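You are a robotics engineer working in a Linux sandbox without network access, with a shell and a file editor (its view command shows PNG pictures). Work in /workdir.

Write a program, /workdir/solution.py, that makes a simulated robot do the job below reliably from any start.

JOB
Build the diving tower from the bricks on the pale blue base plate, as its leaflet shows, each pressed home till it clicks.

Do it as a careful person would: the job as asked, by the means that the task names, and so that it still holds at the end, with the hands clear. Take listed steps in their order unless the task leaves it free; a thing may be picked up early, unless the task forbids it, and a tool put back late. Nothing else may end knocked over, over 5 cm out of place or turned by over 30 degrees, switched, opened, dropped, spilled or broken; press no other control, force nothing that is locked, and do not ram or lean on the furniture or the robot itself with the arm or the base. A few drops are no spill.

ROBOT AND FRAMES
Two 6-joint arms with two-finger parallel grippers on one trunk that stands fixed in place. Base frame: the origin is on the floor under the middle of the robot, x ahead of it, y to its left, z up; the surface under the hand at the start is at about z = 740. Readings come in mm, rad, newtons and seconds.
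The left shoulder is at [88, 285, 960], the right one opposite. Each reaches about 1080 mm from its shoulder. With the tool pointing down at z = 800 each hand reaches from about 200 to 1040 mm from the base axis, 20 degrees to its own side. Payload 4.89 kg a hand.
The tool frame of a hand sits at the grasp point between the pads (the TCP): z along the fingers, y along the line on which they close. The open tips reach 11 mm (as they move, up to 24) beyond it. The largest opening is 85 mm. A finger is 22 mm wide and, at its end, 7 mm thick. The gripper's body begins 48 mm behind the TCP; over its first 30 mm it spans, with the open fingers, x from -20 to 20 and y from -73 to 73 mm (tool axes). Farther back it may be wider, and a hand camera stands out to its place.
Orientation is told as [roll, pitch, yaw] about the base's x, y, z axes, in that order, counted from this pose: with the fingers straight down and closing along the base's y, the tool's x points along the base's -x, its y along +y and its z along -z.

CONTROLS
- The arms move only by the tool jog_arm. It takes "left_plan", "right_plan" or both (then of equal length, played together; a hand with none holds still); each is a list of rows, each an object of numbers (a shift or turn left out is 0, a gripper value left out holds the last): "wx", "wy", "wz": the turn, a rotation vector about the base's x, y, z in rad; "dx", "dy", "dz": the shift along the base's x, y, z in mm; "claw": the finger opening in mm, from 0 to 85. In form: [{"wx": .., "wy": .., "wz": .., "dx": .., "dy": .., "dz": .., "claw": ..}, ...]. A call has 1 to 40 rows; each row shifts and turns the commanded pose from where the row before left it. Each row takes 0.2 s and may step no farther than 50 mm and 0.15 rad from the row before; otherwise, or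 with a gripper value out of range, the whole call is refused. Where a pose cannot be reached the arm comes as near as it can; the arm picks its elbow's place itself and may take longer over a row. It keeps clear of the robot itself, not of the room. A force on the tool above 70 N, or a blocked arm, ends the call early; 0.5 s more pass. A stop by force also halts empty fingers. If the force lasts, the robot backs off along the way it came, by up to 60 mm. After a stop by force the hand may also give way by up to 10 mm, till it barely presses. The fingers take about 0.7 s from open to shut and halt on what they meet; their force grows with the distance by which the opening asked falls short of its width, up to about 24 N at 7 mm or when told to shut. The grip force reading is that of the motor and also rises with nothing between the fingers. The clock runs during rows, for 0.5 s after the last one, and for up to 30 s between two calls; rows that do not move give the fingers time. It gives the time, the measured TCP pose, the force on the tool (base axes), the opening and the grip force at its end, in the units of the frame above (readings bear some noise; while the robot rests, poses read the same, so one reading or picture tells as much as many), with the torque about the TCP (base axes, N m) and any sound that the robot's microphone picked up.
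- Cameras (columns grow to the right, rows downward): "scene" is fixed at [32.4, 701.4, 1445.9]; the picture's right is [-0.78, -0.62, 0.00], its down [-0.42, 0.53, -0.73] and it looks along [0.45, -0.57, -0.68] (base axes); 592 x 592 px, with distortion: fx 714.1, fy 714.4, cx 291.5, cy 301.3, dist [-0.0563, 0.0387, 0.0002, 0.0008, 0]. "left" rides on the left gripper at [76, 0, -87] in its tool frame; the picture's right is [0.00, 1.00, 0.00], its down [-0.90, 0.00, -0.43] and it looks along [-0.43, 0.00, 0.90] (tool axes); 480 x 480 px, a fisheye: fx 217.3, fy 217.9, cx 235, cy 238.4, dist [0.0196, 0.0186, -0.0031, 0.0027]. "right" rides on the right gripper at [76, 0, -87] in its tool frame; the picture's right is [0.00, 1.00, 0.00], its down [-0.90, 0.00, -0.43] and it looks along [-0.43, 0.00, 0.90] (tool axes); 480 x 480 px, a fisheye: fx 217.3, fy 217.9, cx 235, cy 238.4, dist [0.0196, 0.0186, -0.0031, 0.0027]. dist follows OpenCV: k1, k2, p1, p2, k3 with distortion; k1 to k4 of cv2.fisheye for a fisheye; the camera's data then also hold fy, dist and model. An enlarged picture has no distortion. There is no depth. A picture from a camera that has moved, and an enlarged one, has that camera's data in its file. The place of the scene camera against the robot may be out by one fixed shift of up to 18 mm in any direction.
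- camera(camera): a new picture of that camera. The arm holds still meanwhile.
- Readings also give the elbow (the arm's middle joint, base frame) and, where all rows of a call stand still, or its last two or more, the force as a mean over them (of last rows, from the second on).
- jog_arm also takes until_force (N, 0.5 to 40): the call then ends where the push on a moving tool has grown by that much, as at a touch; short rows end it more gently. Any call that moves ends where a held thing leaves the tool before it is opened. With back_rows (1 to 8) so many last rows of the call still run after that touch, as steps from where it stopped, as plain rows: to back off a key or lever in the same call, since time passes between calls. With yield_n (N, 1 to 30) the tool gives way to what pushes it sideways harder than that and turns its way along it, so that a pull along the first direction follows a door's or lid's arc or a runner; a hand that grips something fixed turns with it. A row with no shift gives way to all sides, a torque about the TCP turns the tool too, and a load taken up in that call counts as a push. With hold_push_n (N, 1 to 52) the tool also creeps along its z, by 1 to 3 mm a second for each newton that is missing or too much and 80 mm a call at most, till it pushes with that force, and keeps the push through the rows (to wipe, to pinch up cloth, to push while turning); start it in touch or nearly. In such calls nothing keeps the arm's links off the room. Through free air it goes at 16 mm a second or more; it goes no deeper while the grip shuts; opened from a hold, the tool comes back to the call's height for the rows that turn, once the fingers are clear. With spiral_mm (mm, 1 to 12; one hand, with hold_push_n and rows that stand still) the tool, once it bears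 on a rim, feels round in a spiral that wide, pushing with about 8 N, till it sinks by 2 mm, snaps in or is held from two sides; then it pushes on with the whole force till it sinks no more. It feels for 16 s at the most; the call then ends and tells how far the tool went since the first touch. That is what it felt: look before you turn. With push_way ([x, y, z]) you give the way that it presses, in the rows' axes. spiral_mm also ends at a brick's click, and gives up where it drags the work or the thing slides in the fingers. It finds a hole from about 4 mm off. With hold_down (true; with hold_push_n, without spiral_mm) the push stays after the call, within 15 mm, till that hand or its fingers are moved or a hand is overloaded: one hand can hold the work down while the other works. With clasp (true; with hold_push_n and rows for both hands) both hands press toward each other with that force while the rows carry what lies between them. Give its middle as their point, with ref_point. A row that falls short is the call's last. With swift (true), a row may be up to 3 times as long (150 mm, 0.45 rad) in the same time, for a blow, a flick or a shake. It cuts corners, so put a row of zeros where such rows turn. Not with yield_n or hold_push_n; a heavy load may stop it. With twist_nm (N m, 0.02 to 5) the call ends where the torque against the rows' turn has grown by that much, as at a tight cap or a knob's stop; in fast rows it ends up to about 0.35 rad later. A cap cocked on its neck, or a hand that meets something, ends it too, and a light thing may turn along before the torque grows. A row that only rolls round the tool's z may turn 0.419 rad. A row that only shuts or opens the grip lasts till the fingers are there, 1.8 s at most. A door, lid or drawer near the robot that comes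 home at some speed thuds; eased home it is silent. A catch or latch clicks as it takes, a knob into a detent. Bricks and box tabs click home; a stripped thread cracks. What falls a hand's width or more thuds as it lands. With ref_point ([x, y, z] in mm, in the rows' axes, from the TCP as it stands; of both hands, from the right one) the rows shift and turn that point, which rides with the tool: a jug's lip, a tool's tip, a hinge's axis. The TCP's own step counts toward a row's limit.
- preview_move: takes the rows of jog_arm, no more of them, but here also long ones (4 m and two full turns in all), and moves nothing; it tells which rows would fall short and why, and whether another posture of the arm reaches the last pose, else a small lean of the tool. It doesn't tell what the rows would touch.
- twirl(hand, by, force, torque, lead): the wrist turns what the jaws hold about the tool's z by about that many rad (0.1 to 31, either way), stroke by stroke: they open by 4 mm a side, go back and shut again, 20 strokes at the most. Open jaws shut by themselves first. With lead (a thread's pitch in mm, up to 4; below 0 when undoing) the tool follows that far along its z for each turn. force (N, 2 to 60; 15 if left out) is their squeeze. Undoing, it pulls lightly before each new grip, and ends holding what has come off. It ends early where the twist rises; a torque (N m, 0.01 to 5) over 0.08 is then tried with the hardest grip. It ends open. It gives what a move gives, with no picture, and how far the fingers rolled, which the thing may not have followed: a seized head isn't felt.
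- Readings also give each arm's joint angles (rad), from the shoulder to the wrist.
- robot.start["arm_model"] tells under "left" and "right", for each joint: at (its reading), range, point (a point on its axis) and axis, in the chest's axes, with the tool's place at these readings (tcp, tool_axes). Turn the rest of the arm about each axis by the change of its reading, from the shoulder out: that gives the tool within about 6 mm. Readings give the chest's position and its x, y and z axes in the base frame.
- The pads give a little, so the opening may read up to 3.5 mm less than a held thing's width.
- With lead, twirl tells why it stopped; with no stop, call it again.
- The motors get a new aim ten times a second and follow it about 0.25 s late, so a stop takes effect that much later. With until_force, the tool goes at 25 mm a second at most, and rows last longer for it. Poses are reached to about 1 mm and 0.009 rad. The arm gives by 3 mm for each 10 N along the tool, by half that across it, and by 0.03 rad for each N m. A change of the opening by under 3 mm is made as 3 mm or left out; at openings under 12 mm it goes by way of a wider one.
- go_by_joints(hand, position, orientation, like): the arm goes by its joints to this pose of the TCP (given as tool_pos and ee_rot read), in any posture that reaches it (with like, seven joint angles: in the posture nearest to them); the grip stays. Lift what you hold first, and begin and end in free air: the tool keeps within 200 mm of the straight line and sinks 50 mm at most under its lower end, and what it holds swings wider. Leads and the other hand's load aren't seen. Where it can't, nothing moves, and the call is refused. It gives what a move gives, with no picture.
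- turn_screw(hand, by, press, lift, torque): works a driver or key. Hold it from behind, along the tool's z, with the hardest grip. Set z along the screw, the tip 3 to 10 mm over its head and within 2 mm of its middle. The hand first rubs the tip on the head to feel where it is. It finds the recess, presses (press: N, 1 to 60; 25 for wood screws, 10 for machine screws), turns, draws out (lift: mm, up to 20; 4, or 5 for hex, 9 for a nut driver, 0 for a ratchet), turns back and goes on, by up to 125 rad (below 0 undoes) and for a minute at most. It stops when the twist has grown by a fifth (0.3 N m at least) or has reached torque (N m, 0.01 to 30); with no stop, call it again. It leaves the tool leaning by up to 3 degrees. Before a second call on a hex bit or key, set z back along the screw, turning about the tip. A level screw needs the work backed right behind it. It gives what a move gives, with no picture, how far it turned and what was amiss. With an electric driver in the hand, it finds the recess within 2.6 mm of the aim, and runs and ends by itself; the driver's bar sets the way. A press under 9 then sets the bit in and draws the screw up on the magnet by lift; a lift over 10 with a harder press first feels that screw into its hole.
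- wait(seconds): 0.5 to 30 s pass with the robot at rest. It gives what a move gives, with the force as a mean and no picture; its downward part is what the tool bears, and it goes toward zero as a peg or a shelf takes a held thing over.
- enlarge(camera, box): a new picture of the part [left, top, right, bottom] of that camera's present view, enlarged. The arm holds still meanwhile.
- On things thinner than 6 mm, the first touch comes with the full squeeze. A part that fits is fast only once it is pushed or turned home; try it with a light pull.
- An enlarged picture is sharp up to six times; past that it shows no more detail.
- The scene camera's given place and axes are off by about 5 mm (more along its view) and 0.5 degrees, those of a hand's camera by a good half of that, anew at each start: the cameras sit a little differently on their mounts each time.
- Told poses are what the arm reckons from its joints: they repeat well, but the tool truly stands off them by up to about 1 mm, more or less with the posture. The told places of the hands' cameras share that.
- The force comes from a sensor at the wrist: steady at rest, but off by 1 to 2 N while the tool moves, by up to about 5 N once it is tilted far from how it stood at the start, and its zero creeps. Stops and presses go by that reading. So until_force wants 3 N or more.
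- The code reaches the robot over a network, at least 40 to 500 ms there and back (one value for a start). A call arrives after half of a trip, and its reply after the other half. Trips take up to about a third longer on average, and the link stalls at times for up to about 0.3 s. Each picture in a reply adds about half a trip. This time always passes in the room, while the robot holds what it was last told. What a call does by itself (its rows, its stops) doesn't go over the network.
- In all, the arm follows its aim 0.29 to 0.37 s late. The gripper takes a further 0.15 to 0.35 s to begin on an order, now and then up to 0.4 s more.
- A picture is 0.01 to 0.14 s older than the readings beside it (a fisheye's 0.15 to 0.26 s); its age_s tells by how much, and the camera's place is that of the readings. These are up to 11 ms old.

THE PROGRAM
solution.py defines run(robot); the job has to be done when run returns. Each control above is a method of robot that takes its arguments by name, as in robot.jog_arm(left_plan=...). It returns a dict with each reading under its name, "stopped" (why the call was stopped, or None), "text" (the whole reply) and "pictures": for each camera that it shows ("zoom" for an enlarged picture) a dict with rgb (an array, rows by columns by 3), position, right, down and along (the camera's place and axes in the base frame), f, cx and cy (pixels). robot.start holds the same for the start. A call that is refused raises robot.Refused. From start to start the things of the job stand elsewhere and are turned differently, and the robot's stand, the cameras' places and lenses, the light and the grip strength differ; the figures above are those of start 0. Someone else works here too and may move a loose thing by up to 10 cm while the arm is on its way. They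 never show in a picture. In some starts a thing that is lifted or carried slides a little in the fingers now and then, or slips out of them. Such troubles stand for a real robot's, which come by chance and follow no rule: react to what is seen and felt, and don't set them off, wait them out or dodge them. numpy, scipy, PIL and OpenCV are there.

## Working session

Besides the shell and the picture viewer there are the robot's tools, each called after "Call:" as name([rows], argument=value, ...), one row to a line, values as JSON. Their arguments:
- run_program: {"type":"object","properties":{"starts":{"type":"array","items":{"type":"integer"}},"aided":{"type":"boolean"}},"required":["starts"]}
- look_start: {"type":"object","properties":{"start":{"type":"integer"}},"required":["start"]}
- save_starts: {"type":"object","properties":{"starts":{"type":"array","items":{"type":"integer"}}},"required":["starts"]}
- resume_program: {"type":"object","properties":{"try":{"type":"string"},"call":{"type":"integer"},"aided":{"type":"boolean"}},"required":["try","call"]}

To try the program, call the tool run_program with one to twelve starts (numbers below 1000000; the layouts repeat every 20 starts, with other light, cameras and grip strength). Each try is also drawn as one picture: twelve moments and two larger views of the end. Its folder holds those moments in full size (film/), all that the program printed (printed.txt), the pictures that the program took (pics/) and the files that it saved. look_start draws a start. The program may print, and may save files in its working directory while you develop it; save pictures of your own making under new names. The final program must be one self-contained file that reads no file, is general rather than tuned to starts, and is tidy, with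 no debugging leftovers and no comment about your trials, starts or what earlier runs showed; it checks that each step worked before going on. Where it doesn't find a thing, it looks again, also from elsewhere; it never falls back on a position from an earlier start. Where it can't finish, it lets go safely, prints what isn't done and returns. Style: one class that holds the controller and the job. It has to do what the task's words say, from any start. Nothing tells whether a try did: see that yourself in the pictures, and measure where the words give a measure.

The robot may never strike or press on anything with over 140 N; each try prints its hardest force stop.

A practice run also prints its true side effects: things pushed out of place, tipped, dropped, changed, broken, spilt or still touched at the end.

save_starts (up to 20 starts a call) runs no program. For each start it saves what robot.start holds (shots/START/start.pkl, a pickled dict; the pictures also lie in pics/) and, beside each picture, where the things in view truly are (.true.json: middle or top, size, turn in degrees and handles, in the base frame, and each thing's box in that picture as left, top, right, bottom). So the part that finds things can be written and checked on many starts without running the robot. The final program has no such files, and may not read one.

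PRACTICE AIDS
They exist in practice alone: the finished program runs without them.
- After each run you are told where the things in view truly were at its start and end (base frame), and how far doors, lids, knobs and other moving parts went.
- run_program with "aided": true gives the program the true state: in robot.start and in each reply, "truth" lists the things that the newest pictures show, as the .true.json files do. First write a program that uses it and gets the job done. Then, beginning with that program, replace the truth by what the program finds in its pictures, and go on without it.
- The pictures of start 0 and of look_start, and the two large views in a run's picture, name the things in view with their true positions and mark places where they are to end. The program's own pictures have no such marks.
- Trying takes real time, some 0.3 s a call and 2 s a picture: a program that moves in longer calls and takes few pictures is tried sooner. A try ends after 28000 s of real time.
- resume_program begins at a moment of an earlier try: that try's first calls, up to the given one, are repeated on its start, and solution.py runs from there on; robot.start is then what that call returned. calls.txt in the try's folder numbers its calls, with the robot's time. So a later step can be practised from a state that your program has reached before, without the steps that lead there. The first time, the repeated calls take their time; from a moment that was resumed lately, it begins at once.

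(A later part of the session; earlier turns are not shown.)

View /workdir/dev/m.png

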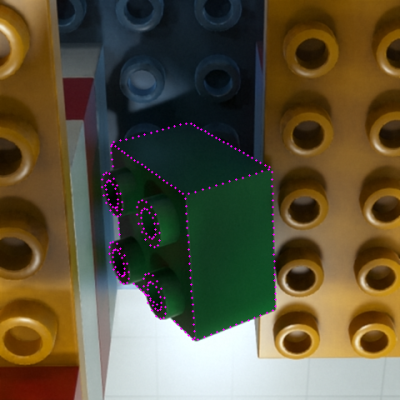

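Call:
run_program(starts=[64,65,66,68,69,70], aided=true)

```text
start 64: the program ran to its end; ended at 610 s after 447 calls; force stops 0; side effects: none; picture: runs/020_start64/film.png
truly, at the start (base frame, mm): light blue base plate middle [500.0, 23.0, 751.0], turned -89.0 degrees; white two-by-four brick middle [506.0, -129.0, 758.0], turned -27.0 degrees; red two-by-four brick middle [378.0, 322.0, 758.0], turned 96.0 degrees; white two-by-four brick middle [636.0, 246.0, 758.0], turned 80.0 degrees; yellow two-by-six building plate middle [430.0, 353.0, 749.0], turned -92.0 degrees; red two-by-two sloped brick middle [598.0, 49.0, 758.0], turned 124.0 degrees; red two-by-four brick middle [478.0, -216.0, 758.0], turned -4.0 degrees; yellow two-by-six building plate middle [337.0, 86.0, 751.0], turned -23.0 degrees; orange two-by-three building plate middle [640.0, -158.0, 751.0], turned 151.0 degrees; green two-by-two brick middle [387.0, 200.0, 758.0], turned 101.0 degrees; green two-by-two sloped brick middle [480.0, -318.0, 752.0], turned -4.0 degrees; brick work board middle [489.0, 23.0, 743.0], turned -90.0 degrees; diving tower leaflet middle [830.0, 106.0, 873.0], turned -78.0 degrees; tower staircase middle [625.0, -500.0, 775.0], turned -90.0 degrees; water chute middle [788.0, -567.0, 788.0], turned -90.0 degrees
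truly, at the end (base frame, mm): light blue base plate middle [498.0, 21.0, 751.0], turned -89.0 degrees; white two-by-four brick middle [466.0, -27.0, 764.0], turned 91.0 degrees; red two-by-four brick middle [530.0, -26.0, 764.0], turned 91.0 degrees; white two-by-four brick middle [467.0, -27.0, 802.0], turned -89.0 degrees; yellow two-by-six building plate middle [530.0, -10.0, 777.0], turned 91.0 degrees; red two-by-two sloped brick middle [467.0, -43.0, 828.0], turned -89.0 degrees; red two-by-four brick middle [466.0, -27.0, 783.0], turned 91.0 degrees; yellow two-by-six building plate middle [466.0, -11.0, 815.0], turned -89.0 degrees; orange two-by-three building plate middle [529.0, 78.0, 758.0], turned -89.0 degrees; green two-by-two brick middle [465.0, 85.0, 764.0], turned 91.0 degrees; green two-by-two sloped brick middle [465.0, 85.0, 783.0], turned -89.0 degrees
Trying anew: the white 2x4 brick isn't where it was last seen.
The diving tower is built.

start 65: the program ran to its end; ended at 932 s after 752 calls; force stops 0; side effects: none; picture: runs/020_start65/film.png
truly, at the start (base frame, mm): light blue base plate middle [376.0, 171.0, 751.0], turned -176.0 degrees; white two-by-four brick middle [362.0, -134.0, 758.0], turned 139.0 degrees; red two-by-four brick middle [279.0, 307.0, 758.0], turned -121.0 degrees; white two-by-four brick middle [551.0, 197.0, 756.0], turned 11.0 degrees; yellow two-by-six building plate middle [248.0, 175.0, 751.0], turned 90.0 degrees; red two-by-two sloped brick middle [499.0, 127.0, 758.0], turned 54.0 degrees; red two-by-four brick middle [218.0, 9.0, 755.0], turned -105.0 degrees; yellow two-by-six building plate middle [338.0, -264.0, 748.0], turned 148.0 degrees; orange two-by-three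 building plate middle [503.0, -166.0, 751.0], turned 94.0 degrees; green two-by-two brick middle [356.0, 428.0, 752.0], turned -106.0 degrees; green two-by-two sloped brick middle [223.0, -108.0, 755.0], turned 61.0 degrees; diving tower leaflet middle [724.0, 60.0, 873.0], turned -83.0 degrees; brick work board middle [390.0, 70.0, 743.0], turned -90.0 degrees
truly, at the end (base frame, mm): light blue base plate middle [372.0, 167.0, 751.0], turned -174.0 degrees; white two-by-four brick middle [423.0, 140.0, 764.0], turned -174.0 degrees; red two-by-four brick middle [423.0, 140.0, 783.0], turned -174.0 degrees; white two-by-four brick middle [423.0, 140.0, 802.0], turned -174.0 degrees; yellow two-by-six building plate middle [401.0, 202.0, 777.0], turned 6.0 degrees; red two-by-two sloped brick middle [439.0, 142.0, 828.0], turned 5.0 degrees; red two-by-four brick middle [417.0, 204.0, 764.0], turned -174.0 degrees; yellow two-by-six building plate middle [407.0, 139.0, 815.0], turned -174.0 degrees; orange two-by-three building plate middle [313.0, 194.0, 758.0], turned 6.0 degrees; green two-by-two brick middle [312.0, 129.0, 764.0], turned -84.0 degrees; green two-by-two sloped brick middle [312.0, 129.0, 783.0], turned 6.0 degrees
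The diving tower is built.

start 66: the program ran to its end; ended at 1210 s after 770 calls; force stops 1, the hardest at 70 N; side effects: none; picture: runs/020_start66/film.png
truly, at the start (base frame, mm): light blue base plate middle [414.0, 117.0, 751.0], turned 63.0 degrees; white two-by-four brick middle [277.0, 154.0, 758.0], turned 15.0 degrees; red two-by-four brick middle [312.0, 311.0, 758.0], turned -36.0 degrees; white two-by-four brick middle [574.0, 214.0, 757.0], turned 168.0 degrees; yellow two-by-six building plate middle [387.0, 436.0, 745.0], turned 174.0 degrees; red two-by-two sloped brick middle [549.0, 377.0, 758.0], turned -137.0 degrees; red two-by-four brick middle [284.0, 51.0, 758.0], turned 53.0 degrees; yellow two-by-six building plate middle [302.0, -136.0, 751.0], turned 71.0 degrees; orange two-by-three building plate middle [587.0, 78.0, 749.0], turned 46.0 degrees; green two-by-two brick middle [444.0, 280.0, 758.0], turned -45.0 degrees; green two-by-two sloped brick middle [362.0, -214.0, 758.0], turned -81.0 degrees; diving tower leaflet middle [740.0, -12.0, 873.0], turned -90.0 degrees; brick work board middle [423.0, 84.0, 743.0], turned -88.0 degrees
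truly, at the end (base frame, mm): light blue base plate middle [411.0, 118.0, 751.0], turned 63.0 degrees; white two-by-four brick middle [361.0, 89.0, 764.0], turned 63.0 degrees; red two-by-four brick middle [418.0, 60.0, 764.0], turned -117.0 degrees; white two-by-four brick middle [361.0, 89.0, 803.0], turned -117.0 degrees; yellow two-by-six building plate middle [425.0, 75.0, 777.0], turned 63.0 degrees; red two-by-two sloped brick middle [354.0, 75.0, 828.0], turned -117.0 degrees; red two-by-four brick middle [361.0, 89.0, 783.0], turned 63.0 degrees; yellow two-by-six building plate middle [369.0, 103.0, 815.0], turned -117.0 degrees; orange two-by-three building plate middle [465.0, 153.0, 758.0], turned -117.0 degrees; green two-by-two brick middle [412.0, 189.0, 764.0], turned -27.0 degrees; green two-by-two sloped brick middle [412.0, 189.0, 783.0], turned -117.0 degrees
The diving tower is built.

start 68: the program ran to its end; ended at 767 s after 565 calls; force stops 0; side effects: none; picture: runs/020_start68/film.png
truly, at the start (base frame, mm): light blue base plate middle [396.0, -22.0, 751.0], turned -104.0 degrees; white two-by-four brick middle [259.0, -89.0, 758.0], turned -10.0 degrees; red two-by-four brick middle [328.0, 282.0, 752.0], turned -161.0 degrees; white two-by-four brick middle [519.0, 133.0, 758.0], turned -88.0 degrees; yellow two-by-six building plate middle [270.0, -11.0, 751.0], turned -42.0 degrees; red two-by-two sloped brick middle [485.0, 231.0, 757.0], turned -121.0 degrees; red two-by-four brick middle [430.0, -192.0, 758.0], turned 83.0 degrees; yellow two-by-six building plate middle [260.0, -204.0, 751.0], turned -141.0 degrees; orange two-by-three building plate middle [544.0, -289.0, 750.0], turned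 155.0 degrees; green two-by-two brick middle [354.0, 140.0, 758.0], turned -145.0 degrees; green two-by-two sloped brick middle [341.0, -319.0, 758.0], turned 137.0 degrees; brick work board middle [386.0, -74.0, 743.0], turned -90.0 degrees; diving tower leaflet middle [705.0, -186.0, 873.0], turned -96.0 degrees; tower staircase middle [525.0, -600.0, 775.0], turned -90.0 degrees; slide tower middle [525.0, -680.0, 781.0], turned -90.0 degrees
truly, at the end (base frame, mm): light blue base plate middle [390.0, -26.0, 751.0], turned -104.0 degrees; white two-by-four brick middle [348.0, -65.0, 764.0], turned 76.0 degrees; red two-by-four brick middle [410.0, -80.0, 764.0], turned 77.0 degrees; white two-by-four brick middle [348.0, -65.0, 803.0], turned -104.0 degrees; yellow two-by-six building plate middle [352.0, -49.0, 815.0], turned -104.0 degrees; red two-by-two sloped brick middle [345.0, -80.0, 828.0], turned -103.0 degrees; red two-by-four brick middle [348.0, -65.0, 783.0], turned 76.0 degrees; yellow two-by-six building plate middle [414.0, -64.0, 777.0], turned -103.0 degrees; orange two-by-three building plate middle [434.0, 21.0, 758.0], turned -103.0 degrees; green two-by-two brick middle [374.0, 44.0, 764.0], turned -13.0 degrees; green two-by-two sloped brick middle [374.0, 44.0, 783.0], turned -103.0 degrees
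Trying anew: the green slope isn't where it was last seen.
The diving tower is built.

start 69: the program ran to its end; ended at 1774 s after 1019 calls; force stops 0; side effects: none; picture: runs/020_start69/film.png
truly, at the start (base frame, mm): light blue base plate middle [720.0, 173.0, 751.0], turned 20.0 degrees; white two-by-four brick middle [582.0, -86.0, 756.0], turned -112.0 degrees; red two-by-four brick middle [611.0, 2.0, 758.0], turned 85.0 degrees; white two-by-four brick middle [878.0, 108.0, 758.0], turned -75.0 degrees; yellow two-by-six building plate middle [607.0, 377.0, 745.0], turned 114.0 degrees; red two-by-two sloped brick middle [884.0, 325.0, 758.0], turned 35.0 degrees; red two-by-four brick middle [830.0, -353.0, 752.0], turned 122.0 degrees; yellow two-by-six building plate middle [591.0, 168.0, 751.0], turned -94.0 degrees; orange two-by-three building plate middle [904.0, -173.0, 749.0], turned 84.0 degrees; green two-by-two brick middle [810.0, 387.0, 752.0], turned 94.0 degrees; green two-by-two sloped brick middle [579.0, -200.0, 755.0], turned 11.0 degrees; brick work board middle [741.0, 29.0, 743.0], turned -89.0 degrees
truly, at the end (base frame, mm): light blue base plate middle [718.0, 173.0, 751.0], turned 20.0 degrees; white two-by-four brick middle [662.0, 187.0, 764.0], turned -160.0 degrees; red two-by-four brick middle [662.0, 187.0, 783.0], turned 20.0 degrees; white two-by-four brick middle [641.0, 129.0, 770.0], turned 42.0 degrees; yellow two-by-six building plate middle [607.0, 377.0, 745.0], turned 114.0 degrees; red two-by-two sloped brick middle [884.0, 325.0, 758.0], turned 35.0 degrees; red two-by-four brick middle [830.0, -353.0, 752.0], turned 122.0 degrees; yellow two-by-six building plate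 middle [591.0, 168.0, 751.0], turned -94.0 degrees; orange two-by-three building plate middle [905.0, -173.0, 749.0], turned 84.0 degrees; green two-by-two brick middle [810.0, 387.0, 752.0], turned 94.0 degrees; green two-by-two sloped brick middle [579.0, -200.0, 755.0], turned 11.0 degrees
Trying anew: the white 2x4 brick isn't where it was last seen.
Trying anew: the white 2x4 brick wasn't caught by the fingers.
Trying anew: the white 2x4 brick isn't where it was last seen.
Trying anew: the white 2x4 brick isn't where it was last seen.
Trying anew: the white 2x4 brick isn't where it was last seen.
Trying anew: the white 2x4 brick isn't where it was last seen.
Trying anew: the white 2x4 brick isn't where it was last seen.
Trying anew: the white 2x4 brick isn't where it was last seen.
Trying anew: the white 2x4 brick isn't where it was last seen.
Trying anew: the white 2x4 brick isn't where it was last seen.
Trying anew: the white 2x4 brick isn't where it was last seen.
Trying anew: the white 2x4 brick isn't where it was last seen.
Trying anew: the white 2x4 brick isn't where it was last seen.
Trying anew: the white 2x4 brick isn't where it was last seen.
Not done; still to be set on: white 2x4 brick, yellow 2x6 plate, red slope, red 2x4 brick,

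start 70: the program ran to its end; ended at 3505 s after 1319 calls; force stops 0; side effects: none; picture: runs/020_start70/film.png
truly, at the start (base frame, mm): light blue base plate middle [551.0, -30.0, 751.0], turned -89.0 degrees; white two-by-four brick middle [444.0, 114.0, 758.0], turned 110.0 degrees; red two-by-four brick middle [380.0, 271.0, 755.0], turned -138.0 degrees; white two-by-four brick middle [757.0, 263.0, 752.0], turned -112.0 degrees; yellow two-by-six building plate middle [376.0, 150.0, 749.0], turned 98.0 degrees; red two-by-two sloped brick middle [611.0, 283.0, 755.0], turned 68.0 degrees; red two-by-four brick middle [575.0, -191.0, 758.0], turned -89.0 degrees; yellow two-by-six building plate middle [431.0, -132.0, 751.0], turned 60.0 degrees; orange two-by-three building plate middle [710.0, 125.0, 749.0], turned -128.0 degrees; green two-by-two brick middle [378.0, 48.0, 756.0], turned -120.0 degrees; green two-by-two sloped brick middle [471.0, -294.0, 758.0], turned 160.0 degrees; brick work board middle [540.0, -30.0, 743.0], turned -90.0 degrees; diving tower leaflet middle [882.0, -39.0, 873.0], turned -92.0 degrees; tower staircase middle [675.0, -550.0, 775.0], turned -90.0 degrees
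truly, at the end (base frame, mm): light blue base plate middle [540.0, -26.0, 751.0], turned -85.0 degrees; white two-by-four brick middle [512.0, -77.0, 764.0], turned 95.0 degrees; red two-by-four brick middle [576.0, -72.0, 764.0], turned -85.0 degrees; white two-by-four brick middle [513.0, -77.0, 802.0], turned -85.0 degrees; yellow two-by-six building plate middle [548.0, -39.0, 768.0], turned 94.0 degrees; red two-by-two sloped brick middle [514.0, -93.0, 828.0], turned -85.0 degrees; red two-by-four brick middle [512.0, -77.0, 783.0], turned 95.0 degrees; yellow two-by-six building plate middle [511.0, -61.0, 815.0], turned -85.0 degrees; orange two-by-three building plate middle [711.0, 125.0, 749.0], turned -128.0 degrees; green two-by-two brick middle [379.0, 48.0, 756.0], turned -120.0 degrees; green two-by-two sloped brick middle [471.0, -294.0, 758.0], turned 160.0 degrees
Trying anew: the yellow 2x6 plate has something beside it that the fingers met.
Trying anew: the yellow 2x6 plate has something beside it that the fingers met.
Trying anew: the yellow 2x6 plate isn't where it was last seen.
Trying anew: the yellow 2x6 plate isn't where it was last seen.
Trying anew: the yellow 2x6 plate isn't where it was last seen.
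Trying anew: the yellow 2x6 plate has something beside it that the fingers met.
Trying anew: the yellow 2x6 plate has something beside it that the fingers met.
Trying anew: the yellow 2x6 plate isn't where it was last seen.
Trying anew: the yellow 2x6 plate isn't where it was last seen.
Trying anew: the yellow 2x6 plate isn't where it was last seen.
Trying anew: the yellow 2x6 plate isn't where it was last seen.
Trying anew: the yellow 2x6 plate has something beside it that the fingers met.
Trying anew: the yellow 2x6 plate isn't where it was last seen.
Trying anew: the yellow 2x6 plate has something beside it that the fingers met.
Not done; still to be set on: yellow 2x6 plate, orange 2x3 plate, green 2x2 brick, green s
```

```bash
cd /workdir/runs; grep -c DROP 020_start*/log.txt | tr '\n' ' '; echo; grep -B5 -A1 "STOP stopped" 020_start66/log.txt | cut -c1-125; echo ==69; awk '/DROP 2/{f=1} f' 020_start69/log.txt | grep "note\|anew\| measure #\|examine\|plan\|put_aside" | cut -c1-130 | head -24; echo ==70;  awk '/DROP 6/{f=1} f' 020_start70/log.txt | grep "note\|anew\| measure #\|examine\|plan\|put_aside\|push" | cut -c1-130 | head -16
```

```text
020_start64/log.txt:2 020_start65/log.txt:5 020_start66/log.txt:6 020_start68/log.txt:3 020_start69/log.txt:1 020_start70/log.txt:2 
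 measure #100 (0.0s): red slope 0.69 [355.2  75.5 824.6] h-118.2 t1.6 moved 0.57
 track_held #100 (0.0s): [ -3.9  -0.7 -26.7] h179.1 t1.9
 track_tower #101 (0.1s): 0.68 [413.5 116.1 745.7] h62.2 t0.6 OFF -0.23 -0.09 8.19 rot [ 1.  -0.2 -0.4] apart 0.68
   jog 343 l n6 uf [356.5  79.1 847.4] h62.6 t0.5 F[-0.4 -0.3 -0.3] w31.6 TOUCH 
   jog 345 l n4  [356.9  78.9 847.3] h62.6 t0.5 F[-4.8  4.5 24.8] w31.6  
   jog 347 l n4  [357.2  79.  843.4] h62.6 t0.6 F[-0.7 -0.1 -0.4] w31.6 STOP stopped in row 4 (left hand): the force on the t
  PRESS 4 -0.12 -0.16 4.39 1.04 -0.19 -0.49 tip 3.4 sank 4.0 click True
==69
Trying anew: the white 2x4 brick test drop.
 note #78 (0.0s): white 2x4 brick [608.1 273.9 779.8] h-12.1 t93.3 0.66
 plan #78 (0.2s): white 2x4 brick left grip [12.5  0.  23.9] h0.0 t56.3 open 45.5 cost 122.4
Trying anew: the white 2x4 brick isn't where it was last seen.
 note #89 (0.0s): white 2x4 brick [505.2 297.7 763.9] h-179.0 t88.6 0.67
 plan #89 (0.2s): white 2x4 brick left grip [15.9  0.  26.8] h180.0 t36.7 open 45.5 cost 122.5
 examine #90 (4.6s): done
 plan #90 (0.3s): white 2x4 brick left grip [-3.4  0.  26.8] h0.0 t36.5 open 45.5 cost 109.4
Trying anew: the white 2x4 brick wasn't caught by the fingers.
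 note #98 (0.0s): white 2x4 brick [407.2 196.4 769.1] h170.2 t87.1 0.71
 plan #98 (0.2s): white 2x4 brick left grip [ 5.1  0.  26.3] h180.0 t42.4 open 45.5 cost 116.4
 examine #99 (3.6s): done
 plan #99 (0.2s): white 2x4 brick left grip [ 0.   0.  31.3] h180.0 t0.0 open 45.5 cost 2.9
 measure #100 (1.4s): white 2x4 brick 0.24 NONE [405.8 182.  762. ] h90.7 t55.1
Trying anew: the white 2x4 brick isn't where it was last seen.
 note #110 (0.0s): white 2x4 brick [348.8 138.  769.2] h84.2 t83.2 0.67
 plan #110 (0.1s): white 2x4 brick left grip [ 0.   7.6 23.2] h-90.0 t38.4 open 77.5 cost 116.8
Trying anew: the white 2x4 brick isn't where it was last seen.
 note #123 (0.0s): white 2x4 brick [329.1 161.2 780.8] h0.1 t95.0 0.65
 plan #123 (0.2s): white 2x4 brick right grip [ 8.8  0.  26.4] h0.0 t43.0 open 45.5 cost 123.9
 plan #123 (0.0s): white 2x4 brick right grip [ 5.3  0.  26.3] h180.0 t43.0 open 45.5 cost 122.5
Trying anew: the white 2x4 brick isn't where it was last seen.
 note #135 (0.0s): white 2x4 brick [283.  167.5 765. ] h98.0 t79.3 0.69
 plan #135 (0.1s): white 2x4 brick right grip [ 0.   3.1 23.1] h-90.0 t34.2 open 77.5 cost 113.5
==70
Trying anew: the yellow 2x6 plate test drop.
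 note #156 (0.0s): yellow 2x6 plate [556.5 -42.8 763.2] h-90.0 t48.8 0.64
 plan #156 (3.2s): yellow 2x6 plate right grip [-44.6   0.   27.5] h180.0 t21.8 open 45.5 cost 130.4
 measure #157 (0.0s): yellow 2x6 plate 0.78 [556.1 -43.3 766. ] h-90.8 t46.1 moved 5.48
 plan #157 (4.6s): yellow 2x6 plate right grip [-44.6   0.   27.5] h180.0 t21.8 open 45.5 cost 129.9
 measure #158 (0.0s): yellow 2x6 plate 0.78 [555.5 -43.3 766.3] h-91.3 t45.6 moved 2.15
Trying anew: the yellow 2x6 plate has something beside it that the fingers met.
 note #172 (0.0s): yellow 2x6 plate [556.7 -43.4 764.9] h-89.9 t48.7 0.61
 plan #172 (3.1s): yellow 2x6 plate right grip [-44.6   0.   27.5] h180.0 t21.8 open 45.5 cost 151.5
 measure #173 (0.0s): yellow 2x6 plate 0.77 [555.9 -43.3 765.8] h-91.0 t45.9 moved 4.18
 plan #173 (4.6s): yellow 2x6 plate right grip [-44.6   0.   27.5] h180.0 t21.8 open 45.5 cost 149.5
 measure #174 (0.0s): yellow 2x6 plate 0.77 [555.6 -43.2 766.5] h-91.2 t45.2 moved 1.81
Trying anew: the yellow 2x6 plate has something beside it that the fingers met.
 note #194 (0.0s): yellow 2x6 plate [685.8 -26.2 752.3] h85.3 t56.3 0.72
 plan #194 (0.5s): NONE
Trying anew: the yellow 2x6 plate isn't where it was last seen.
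```

```bash
cd /workdir/dev; ls; wc -l part1.py part2.py; cat mk.sh; cat x_drop.py; ls ../runs | tail -15
```

```text
calib.pkl
collect.py
data.py
dbg.py
geo.py
leaf.png
lib0.py
m.png
mk.sh
mont.py
newvis.py
part1.py
part1_v1.py
part1_v2.py
part1_v3.py
part1_v4.py
part2.py
part2_v1.py
part2_v2.py
part2_v3.py
part2_v4.py
ring.py
scenes0.png
scenes12.png
scenes18.png
scenes6.png
sol.py
sol4.py
summ.py
t1.py
t10.py
t11.py
t12.py
t13.py
t14.py
t15.py
t16.py
t17.py
t18.py
t19.py
t2.py
t3.py
t4.py
t5.py
t6.py
t7.py
t8.py
t9.py
towers.pkl
truth.py
vis.py
vw.py
x_drop.py
x_prev.py
x_spiral.py
x_tumble.py
  750 part1.py
  861 part2.py
 1611 total
#!/bin/bash
cd /workdir/dev; cat part1.py part2.py > sol.py
if [ "$1" = final ]; then cp sol.py ../solution.py; else cat sol.py dbg.py $1 > ../solution.py; fi
python3 -c "import ast;ast.parse(open('/workdir/solution.py').read())"; wc -l ../solution.py

# ---- practice only: let pieces fall on the way to their seats, to exercise the recovery
_X = Record(rng=None, done=set())
_place0 = TowerBuilder.place
def _place1(self):
    if _X.rng is None: _X.rng = np.random.default_rng(int(abs(self.robot.start['left_tool_pos'][0]) * 1000 + self.robot.start['pictures']['left']['f'] * 977))
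    r = _X.rng
    if self.step not in _X.done and self.held.grip.rest is None:
        _X.done.add(self.step)
        if r.random() < _PROB:
            here = self.pose(); goal = (self.plate @ seat(self.step))[:3, 3]
            near = r.random() < _NEAR
            xy = goal[:2] + r.uniform(-12, 12, 2) if near else here[:2, 3] + r.uniform(0.05, 1.0) * (goal[:2] - here[:2, 3])
            for _ in range(50):
                a = r.uniform(0, 2 * np.pi); t = r.uniform(*_TILT)
                pose = frame((*xy, goal[2] + 28 + r.uniform(25, 70) if near else TABLE + r.uniform(80, 130)), (t * np.cos(a), t * np.sin(a), 0)) @ spin(heading(here))
                if np.isfinite(self.strain(self.hand, pose)) and self.gap(pose, 85, self.obstacles(self.plate)) > 14 and self.reaches(self.hand, pose):
                    self.travel(pose)
                    piece = self.give_up_held(); self.set_opening(self.width() + 12); self.call('wait', seconds=1)
                    print(f" DROP {self.step} {piece.colour} {piece.shape} tilt {t:.1f} near {near}")
                    self.lose(piece, 'test drop')
    _place0(self)
TowerBuilder.place = _place1
_PROB, _TILT, _NEAR = 0.4, (0.0, 0.5), 0.6
018_start59
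018_start60
018_start61
019_start62
019_start63
019_start64
019_start65
019_start66
019_start67
020_start64
020_start65
020_start66
020_start68
020_start69
020_start70
```

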